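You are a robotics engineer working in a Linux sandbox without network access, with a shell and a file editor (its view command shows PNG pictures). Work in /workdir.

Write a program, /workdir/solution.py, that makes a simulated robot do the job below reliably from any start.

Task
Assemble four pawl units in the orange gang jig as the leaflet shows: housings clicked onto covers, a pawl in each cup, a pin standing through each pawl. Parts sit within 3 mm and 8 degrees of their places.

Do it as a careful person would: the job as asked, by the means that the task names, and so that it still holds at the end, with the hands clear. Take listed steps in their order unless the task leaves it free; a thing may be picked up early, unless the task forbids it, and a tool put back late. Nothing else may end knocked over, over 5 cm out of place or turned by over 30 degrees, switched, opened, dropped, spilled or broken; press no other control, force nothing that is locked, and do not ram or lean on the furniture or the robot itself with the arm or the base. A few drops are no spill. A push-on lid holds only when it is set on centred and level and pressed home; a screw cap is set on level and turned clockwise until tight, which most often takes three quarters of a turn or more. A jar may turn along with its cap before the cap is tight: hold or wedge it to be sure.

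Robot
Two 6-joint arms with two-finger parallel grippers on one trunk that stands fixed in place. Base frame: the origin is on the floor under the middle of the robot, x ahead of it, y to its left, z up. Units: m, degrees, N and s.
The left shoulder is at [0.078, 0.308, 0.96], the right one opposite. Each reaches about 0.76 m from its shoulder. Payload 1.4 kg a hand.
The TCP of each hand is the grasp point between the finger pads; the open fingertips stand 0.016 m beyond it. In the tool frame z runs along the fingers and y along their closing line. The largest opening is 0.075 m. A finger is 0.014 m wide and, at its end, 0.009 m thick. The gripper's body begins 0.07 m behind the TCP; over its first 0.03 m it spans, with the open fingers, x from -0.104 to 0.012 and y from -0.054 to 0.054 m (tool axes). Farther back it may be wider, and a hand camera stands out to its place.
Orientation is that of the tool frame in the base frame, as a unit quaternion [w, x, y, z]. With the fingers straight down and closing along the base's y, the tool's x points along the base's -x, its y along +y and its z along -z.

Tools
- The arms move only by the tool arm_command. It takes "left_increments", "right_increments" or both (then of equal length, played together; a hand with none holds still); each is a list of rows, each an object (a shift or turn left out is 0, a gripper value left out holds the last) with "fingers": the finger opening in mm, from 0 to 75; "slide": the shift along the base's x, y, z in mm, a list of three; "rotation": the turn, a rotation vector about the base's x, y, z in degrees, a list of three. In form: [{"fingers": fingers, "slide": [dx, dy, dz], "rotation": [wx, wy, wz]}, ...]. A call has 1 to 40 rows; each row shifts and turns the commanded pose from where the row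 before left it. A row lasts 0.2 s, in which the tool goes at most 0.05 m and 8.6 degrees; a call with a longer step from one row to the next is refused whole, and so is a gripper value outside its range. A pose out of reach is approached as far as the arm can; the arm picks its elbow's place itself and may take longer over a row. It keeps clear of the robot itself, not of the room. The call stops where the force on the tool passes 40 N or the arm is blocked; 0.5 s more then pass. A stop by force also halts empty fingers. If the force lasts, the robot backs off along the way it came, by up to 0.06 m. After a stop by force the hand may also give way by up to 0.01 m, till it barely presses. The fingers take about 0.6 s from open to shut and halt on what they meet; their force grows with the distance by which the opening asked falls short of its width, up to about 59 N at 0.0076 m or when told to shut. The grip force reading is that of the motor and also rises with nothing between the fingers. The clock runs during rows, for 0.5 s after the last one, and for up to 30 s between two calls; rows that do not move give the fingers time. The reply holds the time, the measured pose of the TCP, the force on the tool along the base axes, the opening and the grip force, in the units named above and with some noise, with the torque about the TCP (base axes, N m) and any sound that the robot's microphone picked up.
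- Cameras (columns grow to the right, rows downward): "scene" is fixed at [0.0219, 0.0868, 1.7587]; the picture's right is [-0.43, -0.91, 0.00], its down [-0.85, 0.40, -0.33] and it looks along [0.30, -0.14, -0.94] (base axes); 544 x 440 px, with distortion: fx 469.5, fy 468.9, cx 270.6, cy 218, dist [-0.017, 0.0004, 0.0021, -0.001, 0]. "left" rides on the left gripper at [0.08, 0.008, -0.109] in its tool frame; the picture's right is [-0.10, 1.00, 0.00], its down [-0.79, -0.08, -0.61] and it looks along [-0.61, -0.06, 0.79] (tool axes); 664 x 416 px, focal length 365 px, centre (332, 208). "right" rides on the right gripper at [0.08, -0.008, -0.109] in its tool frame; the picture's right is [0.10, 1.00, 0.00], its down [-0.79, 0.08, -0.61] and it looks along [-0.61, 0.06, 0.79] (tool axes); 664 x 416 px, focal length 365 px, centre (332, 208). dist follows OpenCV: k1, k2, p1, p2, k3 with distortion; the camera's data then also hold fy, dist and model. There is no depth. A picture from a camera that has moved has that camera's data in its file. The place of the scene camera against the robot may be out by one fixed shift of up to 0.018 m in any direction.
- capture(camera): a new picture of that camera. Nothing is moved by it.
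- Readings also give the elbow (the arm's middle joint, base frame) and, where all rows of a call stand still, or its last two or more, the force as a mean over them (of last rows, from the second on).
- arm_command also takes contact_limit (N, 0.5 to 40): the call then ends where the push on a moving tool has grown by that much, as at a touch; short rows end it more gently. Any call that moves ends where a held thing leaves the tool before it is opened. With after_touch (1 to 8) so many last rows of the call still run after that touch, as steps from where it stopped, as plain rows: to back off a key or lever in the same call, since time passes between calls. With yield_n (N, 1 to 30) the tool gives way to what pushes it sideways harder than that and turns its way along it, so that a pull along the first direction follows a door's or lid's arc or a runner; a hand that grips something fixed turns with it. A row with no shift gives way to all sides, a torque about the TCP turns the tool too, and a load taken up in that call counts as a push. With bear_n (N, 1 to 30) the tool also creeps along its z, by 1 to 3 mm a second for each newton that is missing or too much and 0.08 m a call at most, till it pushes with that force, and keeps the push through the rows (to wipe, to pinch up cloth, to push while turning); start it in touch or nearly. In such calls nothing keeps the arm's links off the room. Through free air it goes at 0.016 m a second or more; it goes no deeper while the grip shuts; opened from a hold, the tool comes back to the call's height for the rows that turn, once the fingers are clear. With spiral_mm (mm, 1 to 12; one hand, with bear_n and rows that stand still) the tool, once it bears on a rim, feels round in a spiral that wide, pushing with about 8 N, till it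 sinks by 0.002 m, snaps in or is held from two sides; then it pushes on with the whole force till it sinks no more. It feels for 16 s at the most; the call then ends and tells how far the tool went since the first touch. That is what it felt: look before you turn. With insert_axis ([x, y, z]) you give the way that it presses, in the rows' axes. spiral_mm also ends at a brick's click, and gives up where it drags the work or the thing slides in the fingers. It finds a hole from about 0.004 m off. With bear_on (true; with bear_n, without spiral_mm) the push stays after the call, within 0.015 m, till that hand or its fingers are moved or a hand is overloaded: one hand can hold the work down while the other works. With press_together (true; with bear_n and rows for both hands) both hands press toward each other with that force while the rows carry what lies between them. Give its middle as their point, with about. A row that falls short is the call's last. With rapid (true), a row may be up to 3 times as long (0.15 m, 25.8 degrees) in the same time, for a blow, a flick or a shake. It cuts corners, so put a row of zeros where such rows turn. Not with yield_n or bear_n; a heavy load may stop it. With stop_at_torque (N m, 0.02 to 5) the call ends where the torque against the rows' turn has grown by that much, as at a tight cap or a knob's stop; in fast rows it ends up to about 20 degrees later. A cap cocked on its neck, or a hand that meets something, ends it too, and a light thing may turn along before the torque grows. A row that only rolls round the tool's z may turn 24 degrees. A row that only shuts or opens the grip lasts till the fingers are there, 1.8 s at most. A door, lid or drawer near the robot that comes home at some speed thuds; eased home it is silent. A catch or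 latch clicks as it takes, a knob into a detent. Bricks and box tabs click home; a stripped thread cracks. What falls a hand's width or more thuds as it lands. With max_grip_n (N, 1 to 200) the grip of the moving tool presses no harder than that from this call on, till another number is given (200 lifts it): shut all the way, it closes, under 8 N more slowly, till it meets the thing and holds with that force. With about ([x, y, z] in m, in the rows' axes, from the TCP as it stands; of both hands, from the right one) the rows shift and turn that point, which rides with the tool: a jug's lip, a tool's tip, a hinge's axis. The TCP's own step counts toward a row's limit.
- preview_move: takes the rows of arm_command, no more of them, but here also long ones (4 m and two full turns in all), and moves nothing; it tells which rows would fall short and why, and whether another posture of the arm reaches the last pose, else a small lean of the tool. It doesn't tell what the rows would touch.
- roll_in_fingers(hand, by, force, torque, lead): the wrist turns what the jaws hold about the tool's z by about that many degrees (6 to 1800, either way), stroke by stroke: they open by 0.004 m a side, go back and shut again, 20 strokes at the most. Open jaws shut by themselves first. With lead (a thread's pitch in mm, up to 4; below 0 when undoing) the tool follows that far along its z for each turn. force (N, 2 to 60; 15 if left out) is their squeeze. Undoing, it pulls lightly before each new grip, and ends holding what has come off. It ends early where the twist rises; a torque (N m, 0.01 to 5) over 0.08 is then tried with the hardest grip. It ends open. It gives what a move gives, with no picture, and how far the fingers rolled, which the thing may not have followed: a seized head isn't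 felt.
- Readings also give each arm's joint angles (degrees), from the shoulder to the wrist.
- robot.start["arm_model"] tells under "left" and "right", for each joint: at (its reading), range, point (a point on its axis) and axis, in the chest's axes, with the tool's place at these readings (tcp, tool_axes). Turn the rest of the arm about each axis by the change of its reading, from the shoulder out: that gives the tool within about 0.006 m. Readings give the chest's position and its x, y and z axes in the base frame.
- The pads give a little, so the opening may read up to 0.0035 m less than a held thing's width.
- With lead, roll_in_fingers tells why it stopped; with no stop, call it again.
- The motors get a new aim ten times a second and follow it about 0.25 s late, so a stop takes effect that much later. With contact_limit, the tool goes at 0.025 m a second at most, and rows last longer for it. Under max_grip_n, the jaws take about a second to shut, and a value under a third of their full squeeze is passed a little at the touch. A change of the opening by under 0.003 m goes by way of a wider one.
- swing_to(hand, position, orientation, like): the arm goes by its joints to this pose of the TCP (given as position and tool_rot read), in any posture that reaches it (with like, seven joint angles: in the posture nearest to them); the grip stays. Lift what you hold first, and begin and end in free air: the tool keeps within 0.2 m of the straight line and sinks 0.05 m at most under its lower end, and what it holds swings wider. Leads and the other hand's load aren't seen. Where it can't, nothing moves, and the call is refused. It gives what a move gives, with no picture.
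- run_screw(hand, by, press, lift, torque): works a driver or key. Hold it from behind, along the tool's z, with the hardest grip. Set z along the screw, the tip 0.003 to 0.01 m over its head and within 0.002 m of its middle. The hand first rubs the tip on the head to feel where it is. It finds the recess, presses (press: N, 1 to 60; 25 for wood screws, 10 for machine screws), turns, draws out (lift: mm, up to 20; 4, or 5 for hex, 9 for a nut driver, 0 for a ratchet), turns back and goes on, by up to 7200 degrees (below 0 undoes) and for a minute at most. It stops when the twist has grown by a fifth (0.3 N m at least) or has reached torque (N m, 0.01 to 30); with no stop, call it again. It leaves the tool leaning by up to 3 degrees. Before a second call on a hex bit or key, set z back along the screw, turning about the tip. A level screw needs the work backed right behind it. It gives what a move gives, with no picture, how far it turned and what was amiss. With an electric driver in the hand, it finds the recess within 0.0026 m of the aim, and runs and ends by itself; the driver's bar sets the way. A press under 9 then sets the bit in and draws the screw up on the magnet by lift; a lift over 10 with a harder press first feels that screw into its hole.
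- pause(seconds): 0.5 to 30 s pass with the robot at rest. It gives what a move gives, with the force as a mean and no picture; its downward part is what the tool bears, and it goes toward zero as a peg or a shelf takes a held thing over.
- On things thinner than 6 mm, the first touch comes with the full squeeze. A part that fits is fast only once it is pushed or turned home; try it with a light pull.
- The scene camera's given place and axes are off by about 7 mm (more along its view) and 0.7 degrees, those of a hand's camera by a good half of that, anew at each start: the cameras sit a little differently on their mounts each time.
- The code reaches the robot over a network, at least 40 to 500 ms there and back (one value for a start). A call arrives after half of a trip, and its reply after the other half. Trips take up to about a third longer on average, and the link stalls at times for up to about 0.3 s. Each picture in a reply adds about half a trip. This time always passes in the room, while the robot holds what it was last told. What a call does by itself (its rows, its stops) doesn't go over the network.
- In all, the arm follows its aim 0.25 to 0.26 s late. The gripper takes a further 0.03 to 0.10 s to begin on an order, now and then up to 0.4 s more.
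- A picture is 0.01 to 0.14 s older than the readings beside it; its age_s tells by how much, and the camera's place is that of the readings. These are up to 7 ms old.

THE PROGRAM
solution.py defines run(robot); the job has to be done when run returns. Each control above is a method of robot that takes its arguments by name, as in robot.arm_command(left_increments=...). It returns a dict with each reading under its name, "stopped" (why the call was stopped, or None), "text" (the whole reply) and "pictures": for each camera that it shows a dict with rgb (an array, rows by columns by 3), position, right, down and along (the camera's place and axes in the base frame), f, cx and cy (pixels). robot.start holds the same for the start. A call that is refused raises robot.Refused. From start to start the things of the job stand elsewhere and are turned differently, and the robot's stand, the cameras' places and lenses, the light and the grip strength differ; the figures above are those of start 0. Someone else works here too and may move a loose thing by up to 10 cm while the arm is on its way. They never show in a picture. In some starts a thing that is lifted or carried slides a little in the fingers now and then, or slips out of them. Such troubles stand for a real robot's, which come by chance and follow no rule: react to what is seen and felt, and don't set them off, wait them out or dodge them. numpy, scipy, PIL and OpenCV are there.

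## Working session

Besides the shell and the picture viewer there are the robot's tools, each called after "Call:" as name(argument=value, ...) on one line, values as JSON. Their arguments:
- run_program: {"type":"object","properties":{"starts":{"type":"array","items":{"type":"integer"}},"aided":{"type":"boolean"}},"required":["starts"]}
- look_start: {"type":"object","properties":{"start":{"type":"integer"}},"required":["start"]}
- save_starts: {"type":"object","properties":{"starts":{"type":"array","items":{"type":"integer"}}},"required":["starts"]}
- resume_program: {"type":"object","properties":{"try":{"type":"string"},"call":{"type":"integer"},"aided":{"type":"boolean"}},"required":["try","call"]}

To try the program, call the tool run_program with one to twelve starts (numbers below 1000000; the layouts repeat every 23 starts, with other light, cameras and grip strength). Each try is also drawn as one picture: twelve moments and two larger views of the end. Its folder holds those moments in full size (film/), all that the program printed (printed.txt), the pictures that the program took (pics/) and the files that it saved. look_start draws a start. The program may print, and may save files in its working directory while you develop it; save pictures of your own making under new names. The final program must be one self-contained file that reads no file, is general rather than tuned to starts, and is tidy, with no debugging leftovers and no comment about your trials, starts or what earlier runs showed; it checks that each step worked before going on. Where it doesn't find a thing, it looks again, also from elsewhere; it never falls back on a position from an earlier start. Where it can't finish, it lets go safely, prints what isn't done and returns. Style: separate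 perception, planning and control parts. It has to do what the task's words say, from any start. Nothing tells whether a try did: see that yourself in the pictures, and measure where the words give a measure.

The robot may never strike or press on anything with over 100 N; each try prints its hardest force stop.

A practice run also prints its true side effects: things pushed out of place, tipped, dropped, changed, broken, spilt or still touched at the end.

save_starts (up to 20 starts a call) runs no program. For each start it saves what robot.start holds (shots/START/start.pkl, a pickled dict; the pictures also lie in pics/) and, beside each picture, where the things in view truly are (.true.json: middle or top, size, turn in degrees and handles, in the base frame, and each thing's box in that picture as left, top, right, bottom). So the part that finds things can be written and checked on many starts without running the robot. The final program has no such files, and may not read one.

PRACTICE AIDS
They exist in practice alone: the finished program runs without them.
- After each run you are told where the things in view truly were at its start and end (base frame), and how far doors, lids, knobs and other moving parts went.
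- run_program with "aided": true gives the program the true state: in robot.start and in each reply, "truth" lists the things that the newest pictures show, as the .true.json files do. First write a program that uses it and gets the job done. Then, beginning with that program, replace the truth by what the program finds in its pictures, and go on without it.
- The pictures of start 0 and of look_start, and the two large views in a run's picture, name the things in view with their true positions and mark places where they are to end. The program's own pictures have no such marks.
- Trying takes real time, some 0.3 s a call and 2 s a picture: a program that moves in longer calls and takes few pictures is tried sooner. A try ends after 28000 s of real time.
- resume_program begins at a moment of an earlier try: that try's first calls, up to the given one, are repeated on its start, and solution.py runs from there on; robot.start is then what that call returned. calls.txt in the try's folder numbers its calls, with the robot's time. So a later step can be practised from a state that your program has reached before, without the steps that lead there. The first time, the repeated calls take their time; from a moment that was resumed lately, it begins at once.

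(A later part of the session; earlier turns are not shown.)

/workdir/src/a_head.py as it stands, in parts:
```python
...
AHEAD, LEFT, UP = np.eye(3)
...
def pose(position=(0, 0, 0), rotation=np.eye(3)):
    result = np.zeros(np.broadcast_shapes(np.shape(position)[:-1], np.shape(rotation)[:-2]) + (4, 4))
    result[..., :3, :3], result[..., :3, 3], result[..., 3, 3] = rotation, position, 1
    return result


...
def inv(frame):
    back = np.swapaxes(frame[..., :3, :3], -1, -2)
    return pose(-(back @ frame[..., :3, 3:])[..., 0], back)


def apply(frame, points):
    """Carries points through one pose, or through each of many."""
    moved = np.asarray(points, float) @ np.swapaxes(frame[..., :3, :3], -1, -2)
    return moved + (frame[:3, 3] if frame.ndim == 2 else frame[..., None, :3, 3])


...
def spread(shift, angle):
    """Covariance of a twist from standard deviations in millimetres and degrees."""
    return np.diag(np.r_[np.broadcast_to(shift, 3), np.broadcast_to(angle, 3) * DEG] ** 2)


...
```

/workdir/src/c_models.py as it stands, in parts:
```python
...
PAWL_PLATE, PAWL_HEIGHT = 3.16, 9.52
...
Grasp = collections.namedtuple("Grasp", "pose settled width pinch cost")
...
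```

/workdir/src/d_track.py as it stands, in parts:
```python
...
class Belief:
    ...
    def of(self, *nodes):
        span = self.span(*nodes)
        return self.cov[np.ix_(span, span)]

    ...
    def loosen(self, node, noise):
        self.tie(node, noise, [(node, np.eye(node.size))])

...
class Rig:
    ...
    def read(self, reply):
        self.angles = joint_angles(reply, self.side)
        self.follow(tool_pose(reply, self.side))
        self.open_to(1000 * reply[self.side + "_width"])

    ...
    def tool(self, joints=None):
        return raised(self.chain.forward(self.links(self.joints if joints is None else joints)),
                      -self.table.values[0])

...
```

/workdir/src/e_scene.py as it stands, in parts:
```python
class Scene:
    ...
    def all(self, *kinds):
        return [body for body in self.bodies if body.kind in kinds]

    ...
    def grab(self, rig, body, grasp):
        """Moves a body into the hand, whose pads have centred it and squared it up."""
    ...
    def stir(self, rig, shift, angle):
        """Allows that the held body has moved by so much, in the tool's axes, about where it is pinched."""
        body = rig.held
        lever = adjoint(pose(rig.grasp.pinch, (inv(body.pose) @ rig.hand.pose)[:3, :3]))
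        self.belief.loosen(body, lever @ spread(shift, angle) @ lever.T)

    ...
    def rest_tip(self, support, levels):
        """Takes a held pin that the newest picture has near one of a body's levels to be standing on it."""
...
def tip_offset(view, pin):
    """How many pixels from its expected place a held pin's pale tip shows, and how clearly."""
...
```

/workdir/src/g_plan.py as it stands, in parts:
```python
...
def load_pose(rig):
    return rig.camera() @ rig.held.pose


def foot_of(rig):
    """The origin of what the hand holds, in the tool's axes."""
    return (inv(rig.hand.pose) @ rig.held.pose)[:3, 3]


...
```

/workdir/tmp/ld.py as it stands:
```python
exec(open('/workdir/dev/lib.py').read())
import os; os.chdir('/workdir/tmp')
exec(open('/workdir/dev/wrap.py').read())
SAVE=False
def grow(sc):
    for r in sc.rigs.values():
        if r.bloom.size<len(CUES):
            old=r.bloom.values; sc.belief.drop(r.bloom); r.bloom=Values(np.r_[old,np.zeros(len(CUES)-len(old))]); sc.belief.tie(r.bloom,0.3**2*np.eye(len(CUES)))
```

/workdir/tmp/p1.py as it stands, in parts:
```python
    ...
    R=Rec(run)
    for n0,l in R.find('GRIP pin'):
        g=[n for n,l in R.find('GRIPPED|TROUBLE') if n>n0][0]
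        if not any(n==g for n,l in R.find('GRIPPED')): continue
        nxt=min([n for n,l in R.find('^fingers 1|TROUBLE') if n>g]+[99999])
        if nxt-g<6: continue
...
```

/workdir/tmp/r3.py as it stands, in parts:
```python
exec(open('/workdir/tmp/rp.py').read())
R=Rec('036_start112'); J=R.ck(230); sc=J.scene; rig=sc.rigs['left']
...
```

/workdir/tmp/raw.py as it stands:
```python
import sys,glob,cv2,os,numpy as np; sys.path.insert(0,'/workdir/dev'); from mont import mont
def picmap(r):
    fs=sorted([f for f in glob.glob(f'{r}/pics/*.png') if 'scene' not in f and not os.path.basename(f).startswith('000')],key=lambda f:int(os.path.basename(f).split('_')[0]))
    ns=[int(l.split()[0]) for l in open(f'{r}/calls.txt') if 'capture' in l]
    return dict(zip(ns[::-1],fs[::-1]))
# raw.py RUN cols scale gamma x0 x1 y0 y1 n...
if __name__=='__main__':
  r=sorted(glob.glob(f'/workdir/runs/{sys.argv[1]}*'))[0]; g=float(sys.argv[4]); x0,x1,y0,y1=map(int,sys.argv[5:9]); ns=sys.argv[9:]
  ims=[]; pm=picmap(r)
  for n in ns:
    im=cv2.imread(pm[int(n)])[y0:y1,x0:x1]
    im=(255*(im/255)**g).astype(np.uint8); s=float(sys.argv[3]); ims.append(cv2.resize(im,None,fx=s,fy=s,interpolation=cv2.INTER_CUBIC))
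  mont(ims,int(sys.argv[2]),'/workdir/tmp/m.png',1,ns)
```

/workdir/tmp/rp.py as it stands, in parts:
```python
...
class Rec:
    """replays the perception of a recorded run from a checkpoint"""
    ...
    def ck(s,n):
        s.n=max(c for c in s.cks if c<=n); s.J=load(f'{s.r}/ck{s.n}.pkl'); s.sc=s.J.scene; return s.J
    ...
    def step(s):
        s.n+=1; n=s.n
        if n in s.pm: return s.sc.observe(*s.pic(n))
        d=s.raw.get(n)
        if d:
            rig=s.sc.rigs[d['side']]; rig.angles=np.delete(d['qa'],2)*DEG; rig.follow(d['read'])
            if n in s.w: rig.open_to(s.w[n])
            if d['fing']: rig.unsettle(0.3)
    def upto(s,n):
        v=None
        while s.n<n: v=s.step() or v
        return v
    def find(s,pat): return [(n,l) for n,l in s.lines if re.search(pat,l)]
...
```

```bash
cd /workdir; cat > tmp/p8.py <<'EOF'
exec(open('/workdir/tmp/rp.py').read())
for run in sys.argv[1:]:
    R=Rec(run)
    for n0,l in R.find('GRIP pin'):
        g=[n for n,l in R.find('GRIPPED|TROUBLE') if n>n0][0]
        if not any(n==g for n,l in R.find('GRIPPED')): continue
        nxt=min([n for n,l in R.find('^fingers 1|TROUBLE') if n>g]+[99999])
        if nxt-g<6: continue
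        J=R.ck(n0); R.upto(g-1); sc=R.sc; rig=sc.rigs[R.raw[g-1]['side']]
        tip=apply(rig.tool(),10*UP); pin=min(sc.all('pin'),key=lambda p:np.linalg.norm(p.middle-tip))
        rel=inv(pin.pose)@rig.tool()
        sc.grab(rig,pin,Grasp(rel,rel,4.92,np.array([0,0,24.]),0))
        print('==',run,g,l.split()[-2:],foot_of(rig))
        downs=[n for n,l in R.find('^DOWN')]
        for n in sorted(n for n in R.pm if g<=n<nxt)[:16]:
            R.upto(n-1); f=1 if n in downs else 0.3
            sc.stir(rig,f*np.array([0.3,0.1,0.3]),f*np.array([0.5,1.5,0.5]))
            pawl=min([u['pawl'] for u in J.units if 'pawl' in u],key=lambda p:np.linalg.norm(p.middle-load_pose(rig)[:3,3]))
            sc.belief.loosen(pawl,f**2*spread(0.6,(1.2,1.2,4)))
            f0=foot_of(rig); p0=pin.pose.copy(); v=R.step(); p1=pin.pose; pin.pose=p0; o,m=tip_offset(v,pin); pin.pose=p1
            rel=(inv(pawl.pose)@load_pose(rig))[:3,3]; s=''
            if n in downs: sc.rest_tip(pawl,(0,PAWL_HEIGHT)); s=f'DOWN -> {(inv(pawl.pose)@load_pose(rig))[:3,3].round(1)}'
            print(n,o.round(1),round(float(m),2),'used' if pin in v.scores else '-   ',foot_of(rig).round(1),'sd',np.sqrt(np.diag(sc.belief.of(pin))[:3]).round(1),'rel',rel.round(1),s,flush=True)
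EOF
export OMP_NUM_THREADS=1 OPENBLAS_NUM_THREADS=1
(python3 tmp/p8.py 036_start94 036_start96 > tmp/p8a.txt 2>&1 &  python3 tmp/p8.py 036_start110 036_start112 > tmp/p8b.txt 2>&1; wait); cat tmp/p8a.txt tmp/p8b.txt | sed -E 's/ +/ /g' | head -230
```

```text
== 036_start94 616 ['1', '0'] [-0.24 -0.08 37.03]
616 [ 1. 15.2] 0.25 - [-0.7 -0.1 37.5] sd [0.7 0.8 0.4] rel [ 126.8 -120.5 -39.5] 
618 [-1. 9.2] 0.17 - [-0.8 -0.1 37.6] sd [0.7 0.8 0.4] rel [ 126.8 -120.2 -7.8] 
621 [-2.8 0.2] 0.76 used [-1. -1.2 37.6] sd [0.2 0.4 0.4] rel [ 6.7 -1.1 37.7] 
623 [-0.2 0.9] 0.84 used [-1.2 -1.3 37.5] sd [0.2 0.3 0.4] rel [ 5.6 -2.4 16.9] 
625 [-0.4 -0.1] 0.82 used [-1.2 -1.3 37.5] sd [0.2 0.3 0.4] rel [ 1.9 -1.2 17.2] 
630 [-0.2 0.2] 0.79 used [-1.3 -1.4 37.5] sd [0.2 0.3 0.4] rel [ 0.8 -2. 15.6] 
640 [0.1 0.2] 0.74 used [-1.3 -1.3 37.5] sd [0.2 0.3 0.4] rel [-1.7 0.6 12.9] 
656 [0.8 3.4] 0.76 - [-1.3 -1.3 37.5] sd [0.3 0.7 0.5] rel [-0.7 -0. 3.8] DOWN -> [-0.7 -0. 3.8]
679 [ 2.1 14.2] 0.67 - [-1.3 -1.3 37.5] sd [0.4 1. 0.6] rel [-0.5 -0. -6.1] DOWN -> [-0.5 -0. -6.1]
== 036_start94 742 ['0', '0'] [-0.27 -0.08 36.5 ]
742 [-0. 10.4] 0.14 - [-0.3 -0.1 36.9] sd [0.7 0.8 0.5] rel [ 118.4 -169.9 -39.4] 
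744 [0.2 6.7] 0.13 - [-0.3 -0.1 36.9] sd [0.7 0.8 0.5] rel [ 118.1 -169.2 -8.7] 
747 [-3.5 -6.6] 0.54 - [-0.3 -0.1 37. ] sd [0.7 0.8 0.5] rel [ 3.7 -3.9 37.1] 
749 [-0.3 -0.3] 0.6 - [-0.3 -0.1 37. ] sd [0.7 0.9 0.5] rel [ 2.9 -1.2 15.7] 
751 [-0.8 -0.1] 0.56 - [-0.3 -0.1 37. ] sd [0.7 0.9 0.5] rel [ 1.3 -1.4 16.5] 
759 [-1.8 -0.6] 0.61 - [-0.3 -0.1 37. ] sd [0.7 0.9 0.5] rel [-1.3 -1.6 12.8] 
761 [-1.5 0.7] 0.7 used [-0.7 -0.7 36.9] sd [0.2 0.4 0.5] rel [-0.8 -0.2 12.9] 
777 [-0.7 -0.3] 0.81 - [-0.5 -0.7 36.3] sd [0.3 0.8 0.5] rel [ 0.1 -0.8 8. ] DOWN -> [ 0.6 -1. 9.3]
788 [-1.5 -0.3] 0.74 used [-0.4 -1.2 36.4] sd [0.2 0.4 0.5] rel [ 1.1 -1.5 13.9] 
790 [-0.7 -5.1] 0.72 used [ 2. -1.7 36.4] sd [0.2 0.5 0.6] rel [ 3.5 -2.2 16.6] 
797 [1.3 4.4] 0.64 used [-0.2 -0.9 36.6] sd [0.2 0.6 0.7] rel [ 0.2 -0.1 15.2] 
815 [-0.7 0.4] 0.78 - [ 0. -0.9 36.2] sd [0.3 0.9 0.6] rel [ 1.2 -0.6 8.8] DOWN -> [ 1.5 -0.7 9.4]
823 [ 0. -0.3] 0.66 used [ 0.1 -0.9 36.2] sd [0.2 0.5 0.6] rel [ 2.4 -0.3 14.7] 
825 [-1. 0.9] 0.66 used [-0.1 -1.1 36.2] sd [0.1 0.5 0.6] rel [ 2.6 -1.7 18.1] 
838 [-1.4 0.4] 0.63 used [-0.3 -1.3 36.2] sd [0.1 0.5 0.6] rel [ 0.7 -0.9 15.4] 
856 [-0.9 -0.6] 0.63 - [-0.3 -1.3 36.2] sd [0.3 0.8 0.7] rel [ 1.3 -1.1 9.5] DOWN -> [ 1.3 -1.1 9.5]
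== 036_start94 1177 ['1', '0'] [-0.44 -0.01 36.44]
1177 [-0.8 10.9] 0.2 - [-0.6 -0. 37.1] sd [0.8 1.2 0.6] rel [ 134.4 -114.3 -38.5] 
1179 [-0. 1.7] 0.2 - [-0.7 -0. 37.2] sd [0.8 1.2 0.6] rel [ 134.8 -114.1 -6.6] 
1182 [-0.3 0.9] 0.39 - [-0.7 -0. 37.2] sd [0.8 1.2 0.6] rel [ 0.3 2.2 36.6] 
1184 [-0.3 -7.8] 0.58 - [-0.7 -0. 37.2] sd [0.8 1.3 0.6] rel [ 1. 2.2 18.9] 
1186 [-0.8 2.2] 0.39 - [-0.7 -0. 37.2] sd [0.8 1.3 0.6] rel [ 0.6 -0.5 19. ] 
1196 [ 1. -8.1] 0.25 - [-0.7 -0. 37.2] sd [0.8 1.3 0.6] rel [ 2.9 -6.8 15. ] 
1198 [-0.8 1.4] 0.33 - [-0.7 -0. 37.2] sd [0.8 1.3 0.6] rel [ 2.3 -9.6 14.9] 
1205 [-0.8 0.4] 0.43 - [-0.7 -0. 37.2] sd [0.8 1.3 0.6] rel [ 4.3 -13.1 13.9] 
1216 [-1. 1.2] 0.48 - [-0.7 -0. 37.2] sd [0.8 1.3 0.6] rel [ 6.7 -19.5 16.9] 
1219 [-1. 1.2] 0.49 - [-0.7 -0. 37.2] sd [0.8 1.4 0.6] rel [ 6.2 -19.8 17. ] 
1243 [-0.8 1.2] 0.45 - [-0.7 -0. 37.2] sd [0.8 1.5 0.7] rel [ 6.5 -19.7 4.8] DOWN -> [ 6.5 -19.7 4.8]
== 036_start94 1325 ['0', '0'] [ 0.27 -0. 36.67]
1325 [ 0.7 12.9] 0.26 - [ 0.4 -0. 37.3] sd [0.7 0.8 0.4] rel [ 122.5 -209.5 -43.7] 
1327 [0.5 4.4] 0.13 - [ 0.4 -0. 37.3] sd [0.7 0.8 0.4] rel [ 122.4 -209.8 -11.5] 
1330 [-1. 1.4] 0.29 - [ 0.4 -0. 37.3] sd [0.7 0.8 0.4] rel [-0. 2.4 35.8] 
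1332 [-1. 0.4] 0.84 used [ 0.2 -0.4 37.3] sd [0.2 0.4 0.4] rel [-3.2 1.7 14.1] 
1336 [-0.7 -0.1] 0.71 used [ 0.1 -0.6 37.3] sd [0.2 0.3 0.4] rel [ 0.3 -0.8 13.7] 
1355 [-0.5 3.9] 0.47 - [ 0.1 -0.6 37.3] sd [0.4 0.7 0.5] rel [ 0.3 -0.5 4.9] DOWN -> [ 0.3 -0.5 4.9]
1364 [0. 2.2] 0.58 - [ 0.1 -0.6 37.3] sd [0.5 0.7 0.5] rel [-0.6 -0.6 6.1] 
1369 [0.3 2.9] 0.53 - [ 0.1 -0.6 37.3] sd [0.5 0.7 0.5] rel [0.2 0.5 6.2] 
1371 [-0.5 3.9] 0.58 - [ 0.1 -0.6 37.3] sd [0.5 0.8 0.5] rel [-0.5 -0.3 5.5] 
1389 [ 1. 15.2] 0.52 - [ 0.1 -0.6 37.3] sd [0.6 1. 0.6] rel [-0.5 -0.4 -5.9] DOWN -> [-0.5 -0.4 -5.9]
== 036_start94 1410 ['1', '0'] [-0.69 0.12 36.34]
1410 [-0. -5.6] 0.22 - [-1.1 0.1 37.1] sd [0.8 0.7 0.4] rel [ 121.3 -253.1 -47.3] 
1412 [2. 1.7] 0.25 - [-1.1 0.1 37.2] sd [0.8 0.7 0.4] rel [ 121.4 -254.1 -15.3] 
1415 [ 1.2 -2.8] 0.32 - [-1.1 0.1 37.2] sd [0.8 0.7 0.4] rel [ 1.6 -3.2 36.6] 
1417 [1.2 0.4] 0.87 used [-1.2 0.6 37.1] sd [0.4 0.2 0.4] rel [-0.3 -3.3 15.6] 
1422 [ 0.2 -0.1] 0.79 used [-1.2 0.6 37.1] sd [0.3 0.2 0.4] rel [-0.4 -0. 13.7] 
1425 [0.2 0.2] 0.8 used [-1.2 0.7 37.1] sd [0.3 0.2 0.4] rel [ 0. 0.5 14. ] 
1449 [0.7 1.7] 0.81 - [-1.2 0.7 37.1] sd [0.7 0.4 0.5] rel [0.4 0.4 4.6] DOWN -> [0.4 0.4 4.6]
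1456 [-0.1 1.7] 0.77 - [-1.2 0.7 37.1] sd [0.7 0.5 0.5] rel [-0.3 2.2 4.8] 
1486 [-1.1 13.4] 0.61 - [-1.2 0.7 37.1] sd [0.9 0.6 0.6] rel [-0.2 0.2 -5.4] DOWN -> [-0.2 0.2 -5.4]
== 036_start96 632 ['8', '8'] [-3.08 0.06 33.53]
632 [1.3 9.4] 0.13 - [-3.3 0.1 34.5] sd [0.7 0.8 0.4] rel [ 124.5 -123.5 -39. ] 
634 [1.5 5.2] 0.08 - [-3.3 0.1 34.5] sd [0.7 0.8 0.5] rel [ 123.8 -123.7 -10.1] 
638 [-0.2 6.9] 0.15 - [-3.3 0.1 34.5] sd [0.7 0.8 0.5] rel [ 9.6 -6.7 36.4] 
640 [1.8 5.7] 0.23 - [-3.3 0.1 34.5] sd [0.7 0.9 0.5] rel [ 7.8 -5.5 15.3] 
658 [1.8 6.7] 0.25 - [-3.3 0.1 34.5] sd [0.7 1.1 0.6] rel [ 7. -7. 5.] DOWN -> [ 7. -7. 5.]
661 [1.8 5.2] 0.27 - [-3.3 0.1 34.5] sd [0.8 1.1 0.6] rel [ 9. -3.9 7.6] 
664 [1.8 6.2] 0.23 - [-3.3 0.1 34.5] sd [0.8 1.2 0.6] rel [ 7.8 -6.2 7.1] 
666 [1.8 6.4] 0.25 - [-3.3 0.1 34.5] sd [0.8 1.2 0.6] rel [ 8.2 -5.4 8. ] 
681 [1.8 7.4] 0.27 - [-4.2 0. 34.9] sd [0.8 1.3 0.6] rel [ 7.8 -6.1 2.2] DOWN -> [ 7.2 -5.8 0.2]
684 [2. 5.4] 0.26 - [-4.2 0. 34.9] sd [0.8 1.3 0.6] rel [ 7.6 -5.4 4. ] 
702 [2. 5.9] 0.28 - [-4.3 0. 34.9] sd [0.8 1.4 0.6] rel [ 7.7 -5.1 0.6] DOWN -> [ 7.6 -5.1 0.1]
708 [1.8 4.2] 0.29 - [-4.3 0. 34.9] sd [0.8 1.5 0.6] rel [ 7.9 -4.4 3.5] 
714 [2. 5.4] 0.25 - [-4.3 0. 34.9] sd [0.8 1.5 0.7] rel [ 7.6 -6. 4. ] 
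740 [1.8 5.2] 0.3 - [-4.3 0. 34.9] sd [0.9 1.6 0.7] rel [ 8.5 -4.3 2.7] DOWN -> [ 8.5 -4.3 2.7]
768 [2. 5.2] 0.2 - [-4.3 0. 35. ] sd [0.9 1.6 0.7] rel [ 7.8 -5.2 11.9] 
770 [1.8 6.9] 0.23 - [-4.4 0. 35. ] sd [0.9 1.7 0.7] rel [ 8.4 -5.8 11.7] 
== 036_start96 848 ['0', '0'] [ 0.44 -0.03 37.01]
848 [-4. -5.6] 0.15 - [ 0.2 0. 38.3] sd [0.7 0.7 0.3] rel [ 117.6 -172.7 -39.2] 
850 [1. 9.7] 0.15 - [ 0.2 0. 38.3] sd [0.8 0.8 0.3] rel [ 121. -171. -0.9] 
853 [-2.3 -6.6] 0.22 - [ 0.2 0. 38.3] sd [0.8 0.8 0.3] rel [-1.6 -0.6 36.6] 
855 [1.2 0.4] 0.66 used [ 0.1 0.6 38.3] sd [0.3 0.3 0.3] rel [-1.4 1.1 17.2] 
857 [ 0.2 -0.3] 0.69 used [ 0.2 0.6 38.3] sd [0.3 0.2 0.4] rel [-1.7 0.7 14.7] 
862 [0.5 0.2] 0.66 used [ 0.1 0.7 38.3] sd [0.3 0.2 0.4] rel [ 1.4 -0.1 13.3] 
875 [0.9 0.4] 0.65 - [ 0.1 0.7 38.3] sd [0.6 0.6 0.5] rel [ 1. -0.1 4.3] DOWN -> [ 1. -0.1 4.3]
894 [-0.3 13.9] 0.62 - [ 0.1 0.7 38.3] sd [0.8 0.8 0.6] rel [ 0.4 0.2 -6.2] DOWN -> [ 0.4 0.2 -6.2]
== 036_start96 935 ['7', '8'] [-3.1 0.24 35.66]
935 [0.5 8.4] 0.16 - [-3.2 0.3 37.8] sd [0.7 0.8 0.4] rel [ 115.1 -216.5 -38.5] 
937 [5.3 7.4] 0.12 - [-3.2 0.3 37.8] sd [0.7 0.8 0.4] rel [ 114.6 -216.4 -8.7] 
940 [2.3 0.4] 0.44 - [-3.2 0.3 37.9] sd [0.7 0.8 0.4] rel [ 4. -3.2 33. ] 
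942 [ 2.3 -0.6] 0.76 used [-2.9 1.2 37.9] sd [0.3 0.3 0.4] rel [ 1.2 -0.1 15.6] 
947 [0.2 0.2] 0.67 used [-2.9 1.3 37.9] sd [0.2 0.3 0.4] rel [-0.2 -0.5 13.3] 
964 [-0.6 2.4] 0.5 - [-2.9 1.3 37.9] sd [0.5 0.7 0.5] rel [-0.6 -0. 3.7] DOWN -> [-0.6 -0. 3.7]
973 [-0.8 2.7] 0.5 - [-2.9 1.3 37.9] sd [0.5 0.7 0.5] rel [ 0.6 -0.6 4.2] 
982 [-0.8 12.7] 0.36 - [-2.9 1.3 37.9] sd [0.6 0.9 0.6] rel [ 0.2 -0.9 -6.4] DOWN -> [ 0.2 -0.9 -6.4]
== 036_start96 1006 ['24', '24'] [ 9.07 0.08 33.25]
1006 [ 4.4 -1.6] 0.16 - [10.7 0.1 34.6] sd [0.8 0.8 0.4] rel [ 124.3 -254.2 -41.9] 
1008 [1.9 2.2] 0.42 - [10.7 0.1 34.6] sd [0.8 0.8 0.4] rel [ 123.8 -254.7 -11.4] 
1011 [1.4 1.7] 0.68 used [10.1 0.7 34.6] sd [0.4 0.4 0.4] rel [ 5.4 -5.1 34. ] 
1013 [0.4 0.2] 0.59 - [10.1 0.7 34.6] sd [0.4 0.5 0.4] rel [ 2.9 -4. 14.9] 
1038 [0.2 0.4] 0.5 - [10.1 0.7 34.6] sd [0.4 0.5 0.4] rel [-0.3 0.4 10.5] 
1047 [0.4 0.7] 0.53 - [10.1 0.7 34.6] sd [0.5 0.5 0.4] rel [-0.1 1.3 13.7] 
1060 [0.4 0.2] 0.52 - [10.1 0.7 34.6] sd [0.5 0.5 0.4] rel [-0.9 1.5 11.5] 
1075 [-0.8 10.9] 0.52 - [10.4 0.7 35.3] sd [0.7 0.7 0.4] rel [-0.4 -0.3 2. ] DOWN -> [-0.9 -0. 0.5]
1081 [-1.8 13.7] 0.43 - [10.4 0.7 35.3] sd [0.7 0.8 0.4] rel [-1.7 1.4 -0.4] 
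1084 [-0.3 12.9] 0.5 - [10.4 0.7 35.4] sd [0.7 0.8 0.4] rel [-1.4 2.2 -0. ] 
1115 [-3.6 1.4] 0.09 - [10.4 0.7 35.4] sd [0.9 0.9 0.5] rel [-1.5 2. -7.4] DOWN -> [-1.5 2. -7.4]
== 036_start110 644 ['16', '16'] [ 8.9 0.06 37.06]
644 [3.7 1.4] 0.2 - [ 8.9 0.1 37.8] sd [0.8 0.7 0.4] rel [ 134.8 -113.7 -40. ] 
646 [0.7 2.9] 0.37 - [ 8.9 0.1 37.8] sd [0.8 0.7 0.4] rel [ 135.1 -113.9 -6.6] 
650 [2.7 1.2] 0.06 - [ 8.9 0.1 37.8] sd [0.8 0.7 0.4] rel [-1.7 -0.5 38. ] 
652 [0.2 1.2] 0.73 used [ 8.4 0.2 37.9] sd [0.4 0.3 0.4] rel [-2.5 -1.1 13.8] 
654 [ 0.2 -0.3] 0.64 used [ 8.5 0.2 37.9] sd [0.4 0.3 0.4] rel [-2.2 -0.3 13.7] 
659 [ 2.9 -1.1] 0.29 - [ 8.5 0.2 37.9] sd [0.4 0.3 0.4] rel [ 2.6 0.3 12.3] 
670 [0.4 0.9] 0.34 - [ 8.4 0.2 37.6] sd [0.7 0.5 0.4] rel [4. 1.5 8.6] DOWN -> [3.6 1.4 9.3]
674 [ 2.2 -0.3] 0.26 - [ 8.4 0.2 37.6] sd [0.8 0.5 0.4] rel [ 3.9 1.3 11.2] 
676 [-0.1 -0.6] 0.64 used [ 8.6 0.2 37.5] sd [0.4 0.3 0.4] rel [-3.1 0.2 14.4] 
686 [ 2.9 -0.8] 0.3 - [ 8.6 0.2 37.5] sd [0.5 0.3 0.4] rel [ 3. -0.1 12.1] 
697 [-1.3 0.9] 0.35 - [ 8.4 0.2 37.2] sd [0.8 0.5 0.5] rel [3.6 1. 8.5] DOWN -> [3.1 0.9 9.2]
705 [-4.1 -3.6] 0.21 - [ 8.4 0.2 37.2] sd [0.8 0.5 0.5] rel [ 4.3 1.5 13.6] 
707 [ 0.4 -0.3] 0.4 - [ 8.4 0.2 37.2] sd [0.8 0.5 0.5] rel [-2.1 -1. 15.6] 
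709 [ 2.7 -0.6] 0.26 - [ 8.4 0.2 37.2] sd [0.8 0.6 0.5] rel [-0.2 -0.2 14.2] 
719 [-6.3 0.7] 0.38 - [ 8.4 0.2 37.2] sd [0.9 0.6 0.5] rel [ 3.6 0.5 10.5] 
729 [-5.8 1.4] 0.37 - [ 8.4 0.2 37.2] sd [1. 0.7 0.5] rel [4.5 0.3 9.4] DOWN -> [4.5 0.3 9.5]
== 036_start110 1031 ['0', '0'] [ 0.86 -0.12 36.13]
1031 [-4.5 -8.3] 0.14 - [ 0.5 -0.1 36.9] sd [0.7 0.7 0.4] rel [ 127. -166.5 -40.4] 
1033 [-0.5 8.7] 0.13 - [ 0.5 -0.1 37. ] sd [0.8 0.7 0.4] rel [ 127.4 -166.9 -6.8] 
1035 [-2.3 0.9] 0.3 - [ 0.5 -0.1 37. ] sd [0.8 0.8 0.4] rel [ 130.8 -169.3 -5.8] 
1037 [-0.3 0.4] 0.14 - [ 0.4 -0.1 37. ] sd [0.8 0.8 0.4] rel [ 126.9 -166.8 -26.5] 
1048 [-2.3 8.9] 0.05 - [ 0.4 -0.1 37. ] sd [0.9 0.9 0.5] rel [ 126.9 -166.8 -39.3] DOWN -> [ 126.9 -166.8 -39.3]
== 036_start110 1063 ['4', '0'] [-0.32 0.07 38.53]
1063 [-0.8 11.9] 0.3 - [-0.4 0.1 39.4] sd [0.7 0.9 0.6] rel [ 128.8 -165.3 -41. ] 
1065 [-0.3 3.7] 0.12 - [-0.4 0.1 39.5] sd [0.7 0.9 0.6] rel [ 130.3 -165. -7.8] 
1068 [-0.5 3.9] 0.28 - [-0.4 0.1 39.5] sd [0.7 1. 0.6] rel [-0. 1.6 35.8] 
1070 [-0.5 1.7] 0.79 used [-1.1 -0.1 39.4] sd [0.2 0.4 0.6] rel [-1.5 2. 16. ] 
1075 [0. 0.2] 0.62 used [-1.1 -0.1 39.3] sd [0.2 0.4 0.6] rel [ 0.7 -0.6 13.1] 
1084 [0. 1.7] 0.82 - [-1.1 -0.1 39.3] sd [0.3 0.8 0.7] rel [ 0.3 -0.8 4.1] DOWN -> [ 0.3 -0.8 4.1]
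1099 [ 0. 13.2] 0.77 - [-1.1 -0.1 39.3] sd [0.4 1. 0.8] rel [ 0.5 -0.8 -6.3] DOWN -> [ 0.5 -0.8 -6.3]
== 036_start110 1135 ['24', '24'] [ 8.13 -0.13 33.41]
1135 [1.4 1.4] 0.2 - [ 9.5 -0.2 35. ] sd [0.8 0.7 0.4] rel [ 128.3 -215.8 -40.2] 
1137 [0.7 1.7] 0.45 - [ 9.4 -0.2 35.1] sd [0.8 0.7 0.4] rel [ 128.3 -214. -10.1] 
1140 [-0.1 1.2] 0.71 used [ 9. -0.2 35.2] sd [0.6 0.2 0.4] rel [-0.2 -4.5 32.3] 
1142 [ 0.7 -0.3] 0.85 used [ 9. -0.1 35.2] sd [0.5 0.1 0.4] rel [-2. -5.4 14. ] 
1144 [ 0.2 -0.3] 0.82 used [ 9.1 -0.1 35.2] sd [0.5 0.1 0.4] rel [-1.8 -5.3 14.6] 
1150 [ 0.2 -0.1] 0.73 used [ 9.1 -0. 35.2] sd [0.5 0.1 0.4] rel [ 0.7 -0.4 14.8] 
1155 [ 0.2 -0.3] 0.78 used [ 9.2 -0. 35.2] sd [0.5 0.1 0.4] rel [-0.3 -1.7 14. ] 
1158 [0.2 0.2] 0.8 used [ 9.2 0. 35.2] sd [0.5 0.1 0.4] rel [-0. -1.2 13.7] 
1172 [0.2 5.2] 0.79 - [ 9.2 0. 35.2] sd [0.9 0.3 0.5] rel [-0.2 -1.2 4.8] DOWN -> [-0.2 -1.2 4.8]
1181 [-7.1 9.7] 0.27 - [ 9.1 0. 35.2] sd [1.1 0.3 0.6] rel [-0.2 -0.2 -3.9] DOWN -> [-0.2 -0.2 -3.9]
== 036_start110 1204 ['31', '32'] [13.18 0.01 33.38]
1204 [1.2 5.9] 0.12 - [12.5 -0. 33.7] sd [0.7 0.7 0.3] rel [ 128. -253.6 -40.1] 
1206 [-0.1 1.4] 0.71 used [12. 0. 33.9] sd [0.4 0.4 0.3] rel [ 127.5 -254.5 -8.9] 
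1209 [-0.3 0.2] 0.74 used [11.9 -0. 33.9] sd [0.4 0.3 0.3] rel [-1.7 -5.3 36. ] 
1211 [-0.3 0.9] 0.71 used [11.7 -0.1 34. ] sd [0.4 0.3 0.3] rel [-2.9 -4.6 14.1] 
1213 [-0.1 -0.6] 0.76 used [11.8 -0.1 33.9] sd [0.4 0.4 0.3] rel [-1.9 -4. 13.9] 
1230 [-0.1 -3.6] 0.62 used [13.7 -0.3 32.9] sd [0.7 0.6 0.5] rel [ 1.8 0.1 11.3] 
1241 [0.2 3.2] 0.64 - [13.7 -0.3 32.4] sd [0.8 0.8 0.4] rel [3.2 2.1 8.7] DOWN -> [2.8 1.6 9.3]
1249 [-1.3 -1.6] 0.41 - [13.8 -0.3 32.3] sd [0.8 0.8 0.4] rel [ 2.8 1.5 10.9] 
1251 [-0.1 2.7] 0.8 used [12.6 -0.3 33. ] sd [0.7 0.6 0.4] rel [-3.2 -6.3 13.3] 
1258 [0.2 0.2] 0.68 used [12.6 -0.2 33. ] sd [0.6 0.5 0.4] rel [ 1.8 0.7 11.9] 
1272 [0.2 0.4] 0.71 - [12.4 -0.2 32.6] sd [0.8 0.7 0.5] rel [2.5 1.7 8.4] DOWN -> [2. 1.2 9.1]
1278 [ 0.2 -1.6] 0.64 used [13.1 -0.2 32.2] sd [0.6 0.6 0.5] rel [ 1. 1. 11.8] 
1280 [-0.1 0.7] 0.81 used [12.9 -0.2 32.4] sd [0.6 0.6 0.5] rel [-4.4 -6.5 14.5] 
1297 [0.2 0.4] 0.72 - [12.9 -0.2 32.4] sd [0.6 0.6 0.5] rel [ 1.1 -0.5 10.4] 
1302 [0.2 0.4] 0.7 - [12.9 -0.2 32.4] sd [0.7 0.6 0.5] rel [ 1.1 -0.6 11.2] 
1323 [-0.8 11.9] 0.68 - [12.8 -0.2 32.4] sd [0.8 0.8 0.6] rel [ 0.3 -0.3 3.6] DOWN -> [ 0.3 -0.3 3.6]
== 036_start112 646 ['8', '8'] [-4.09 0.29 37.87]
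646 [-3.3 -7.3] 0.21 - [-4.3 0.3 38.5] sd [0.8 0.8 0.5] rel [ 125.3 -221.9 -41.5] 
648 [4.5 5.2] 0.08 - [-4.3 0.3 38.5] sd [0.8 0.8 0.5] rel [ 128.6 -221. -4.2] 
651 [2.7 2.2] 0.56 - [-4.3 0.3 38.5] sd [0.8 0.8 0.5] rel [ 4.4 -1.9 37.2] 
653 [2.7 1.2] 0.73 used [-4.7 1.5 38.4] sd [0.3 0.3 0.5] rel [ 0.6 -1.7 17. ] 
655 [0.8 0.7] 0.87 used [-4.8 1.7 38.4] sd [0.3 0.2 0.5] rel [ 2.6 -1. 17.3] 
661 [ 0.3 -0.1] 0.82 used [-4.8 1.8 38.4] sd [0.2 0.2 0.5] rel [ 0.2 -0.5 14.4] 
673 [0.3 2.7] 0.59 - [-4.8 1.8 38.4] sd [0.6 0.6 0.6] rel [-0.3 -0.3 5. ] DOWN -> [-0.3 -0.3 5. ]
694 [-0.4 6.9] 0.25 - [-4.8 1.8 38.4] sd [0.8 0.8 0.7] rel [-0.7 0. -4.7] DOWN -> [-0.7 0. -4.7]
== 036_start112 781 ['8', '8'] [-3.64 -0.01 37.94]
781 [ 0.8 15.2] 0.61 - [-3.1 -0. 38.3] sd [0.7 0.8 0.4] rel [ 264.1 -107.1 -38.2] 
783 [0.3 1.2] 0.2 - [-3.1 -0. 38.4] sd [0.7 0.8 0.4] rel [ 264.8 -106.8 -4.7] 
786 [-0.5 0.9] 0.43 - [-3.1 -0. 38.4] sd [0.7 0.8 0.5] rel [ 2.7 -1. 35.3] 
788 [-0.2 0.4] 0.77 used [-3.3 -0.1 38.4] sd [0.3 0.3 0.5] rel [ 2.2 -0.6 16.2] 
794 [-0.7 -0.8] 0.57 - [-3.3 -0.1 38.4] sd [0.3 0.4 0.5] rel [-0.4 -0.2 13.3] 
810 [0.3 2.7] 0.5 - [-3.3 -0.1 38.4] sd [0.5 0.7 0.6] rel [-0.2 -0.3 5.1] DOWN -> [-0.2 -0.3 5.1]
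838 [ 0.5 11.9] 0.57 - [-3.3 -0.1 38.4] sd [0.6 0.9 0.6] rel [-0.1 0.1 -5.5] DOWN -> [-0.1 0.1 -5.5]
== 036_start112 875 ['24', '24'] [-25.16 -0.03 48.6 ]
875 [ 1.2 -5.8] 0.45 - [-25. -0.2 51.1] sd [0.7 0.8 0.4] rel [ 300. -177.3 -40.8] 
877 [3.4 0.9] 0.63 - [-25.1 -0.2 51.2] sd [0.7 0.8 0.4] rel [ 299.7 -177.4 -10.2] 
880 [2.9 0.9] 0.34 - [-25.1 -0.2 51.2] sd [0.8 0.8 0.4] rel [32.4 8.6 35.1] 
882 [ 1.2 -5.1] 0.15 - [-25.1 -0.2 51.2] sd [0.8 0.8 0.4] rel [37.7 8.4 26.4] 
895 [ 1.2 -4.3] 0.12 - [-25.1 -0.2 51.2] sd [0.8 0.9 0.4] rel [41.8 10.2 26.4] 
914 [ 1.2 -5.1] 0.12 - [-25.1 -0.2 51.2] sd [0.9 1.1 0.5] rel [41.9 9.6 17.4] DOWN -> [41.9 9.6 17.4]
922 [1.9 1.9] 0.1 - [-25.1 -0.2 51.2] sd [0.9 1.1 0.5] rel [42.5 10.3 18.6] 
945 [ 1.2 -4.6] 0.18 - [-25.1 -0.2 51.2] sd [1. 1.2 0.6] rel [44. 8.9 13.4] DOWN -> [44. 8.9 13.4]
956 [1.4 1.9] 0.1 - [-25.1 -0.2 51.2] sd [1. 1.2 0.6] rel [43.6 9.8 17.2] 
958 [ 1.2 -4.8] 0.16 - [-25.1 -0.2 51.2] sd [1. 1.3 0.6] rel [43.1 9.4 16.8] 
974 [ 1.2 -4.8] 0.21 - [-25.1 -0.2 51.2] sd [1.1 1.4 0.7] rel [44.8 10.4 13.3] DOWN -> [44.8 10.4 13.3]
997 [ 1.2 -4.8] 0.18 - [-25.1 -0.2 51.2] sd [1.1 1.4 0.7] rel [44. 10.9 25.9] 
999 [ 0.9 -5.1] 0.15 - [-25.1 -0.2 51.2] sd [1.1 1.4 0.7] rel [33.2 7. 27.8] 
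1007 [ 0.9 -4.8] 0.16 - [-25.1 -0.2 51.2] sd [1.1 1.4 0.7] rel [41.5 11.2 27.7] 
1036 [1.9 0.9] 0.15 - [-25.1 -0.2 51.2] sd [1.2 1.6 0.8] rel [41. 10.4 18.9] DOWN -> [41. 10.4 18.9]
1040 [ 1.2 -4.3] 0.16 - [-25.1 -0.2 51.2] sd [1.2 1.6 0.8] rel [42.7 9.8 20. ] 
== 036_start112 1159 ['24', '24'] [10.88 0.06 34.63]
1159 [-1.8 1.4] 0.11 - [10. 0.1 35.1] sd [0.7 0.8 0.4] rel [ 283.1 -193.4 -40.7] 
1161 [2.4 2.4] 0.76 used [ 9.1 1.1 35.2] sd [0.3 0.4 0.3] rel [ 284.1 -193.7 -8.4] 
1164 [0.4 8.4] 0.14 - [ 9.1 1.1 35.2] sd [0.3 0.5 0.3] rel [-2.7 -1.5 35.5] 
1166 [7.1 1.9] 0.5 - [ 9.1 1.1 35.2] sd [0.4 0.5 0.4] rel [-2.7 -0.5 16.8] 
1180 [ 7.9 -2.1] 0.51 - [ 9.1 1.1 35.2] sd [0.4 0.5 0.4] rel [ 3.5 1.4 14.1] 
1199 [0.4 2.2] 0.39 - [ 9.1 1.1 35.2] sd [0.6 0.8 0.5] rel [2.3 0.3 5.1] DOWN -> [2.3 0.3 5.1]
1212 [-0.4 4.9] 0.43 - [ 9.1 1.1 35.2] sd [0.6 0.8 0.5] rel [2.5 1.7 3.8] 
1222 [-1.1 8.4] 0.39 - [ 9.1 1.1 35.2] sd [0.6 0.9 0.5] rel [2.9 2.5 2.7] 
1235 [-0.4 4.9] 0.42 - [ 9.1 1.1 35.2] sd [0.6 0.9 0.5] rel [3.1 2.6 3.8] 
1242 [-1.4 5.7] 0.43 - [ 9.1 1.1 35.2] sd [0.6 0.9 0.5] rel [3.1 2.7 3.9] 
1280 [-1.1 9.2] 0.23 - [ 8.7 1.1 34.6] sd [0.7 1.1 0.5] rel [ 3. 4.2 -2. ] DOWN -> [ 2.1 4. -0.4]
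```

```bash
cd /workdir; python3 tmp/raw.py 036_start94 6 5 0.7 312 352 100 150 749 751 761 788 790 797 && cp tmp/m.png tmp/m1.png; python3 tmp/raw.py 036_start110 6 5 0.7 312 352 80 130 1213 1230 1249 1251 1258 1278 && cp tmp/m.png tmp/m2.png; python3 tmp/raw.py 036_start112 6 5 0.7 312 352 85 135 1161 1164 1166 1180 1199 1212 && cp tmp/m.png tmp/m3.png; python3 -c "
import cv2,numpy as np
a=[cv2.imread(f'/workdir/tmp/m{i}.png') for i in (1,2,3)]; cv2.imwrite('/workdir/tmp/m.png',np.vstack(a))"
```

```text
(no output)
```

View /workdir/tmp/m.png

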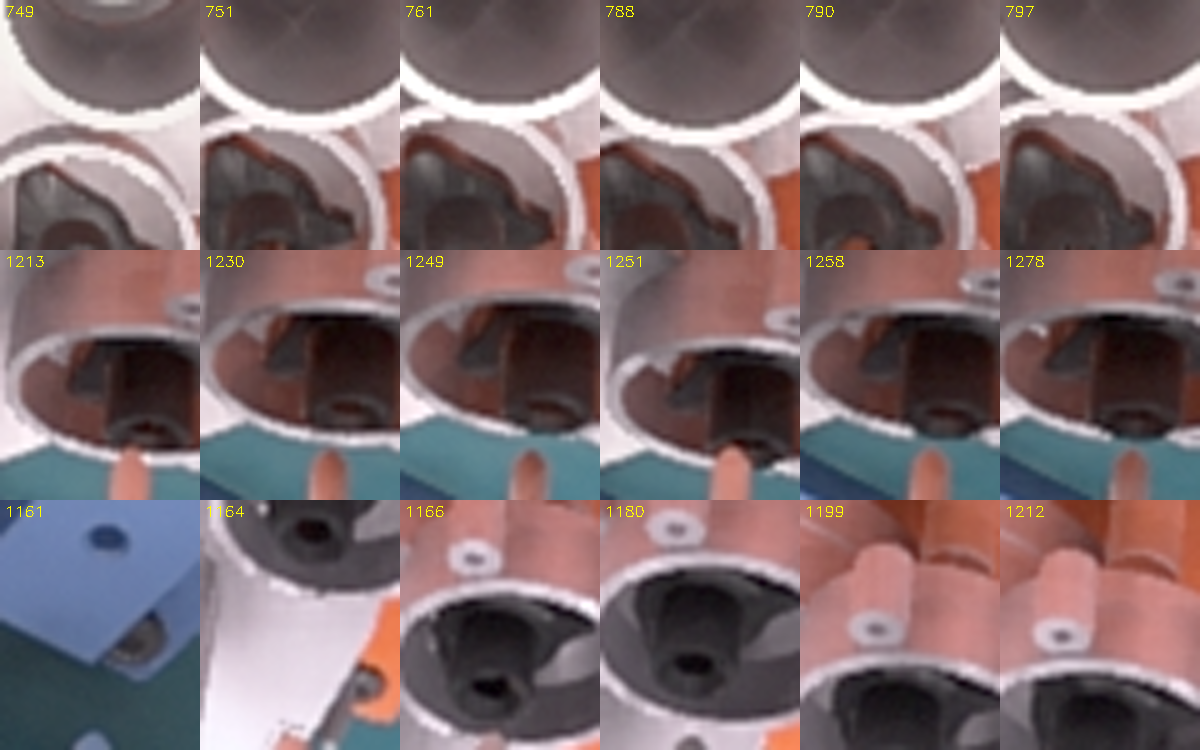

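```bash
cd /workdir; python3 tmp/raw.py 036_start94 6 5 0.7 312 352 128 178 749 751 761 788 790 797 && cp tmp/m.png tmp/m1.png; python3 tmp/raw.py 036_start96 6 5 0.7 312 352 105 155 1008 1011 1013 1038 1047 1060 && cp tmp/m.png tmp/m2.png; python3 tmp/raw.py 036_start112 6 5 0.7 312 352 110 160 1161 1164 1166 1180 1199 1212 && cp tmp/m.png tmp/m3.png; python3 -c "
import cv2,numpy as np
a=[cv2.imread(f'/workdir/tmp/m{i}.png') for i in (1,2,3)]; cv2.imwrite('/workdir/tmp/m.png',np.vstack(a))"
```

```text
(no output)
```

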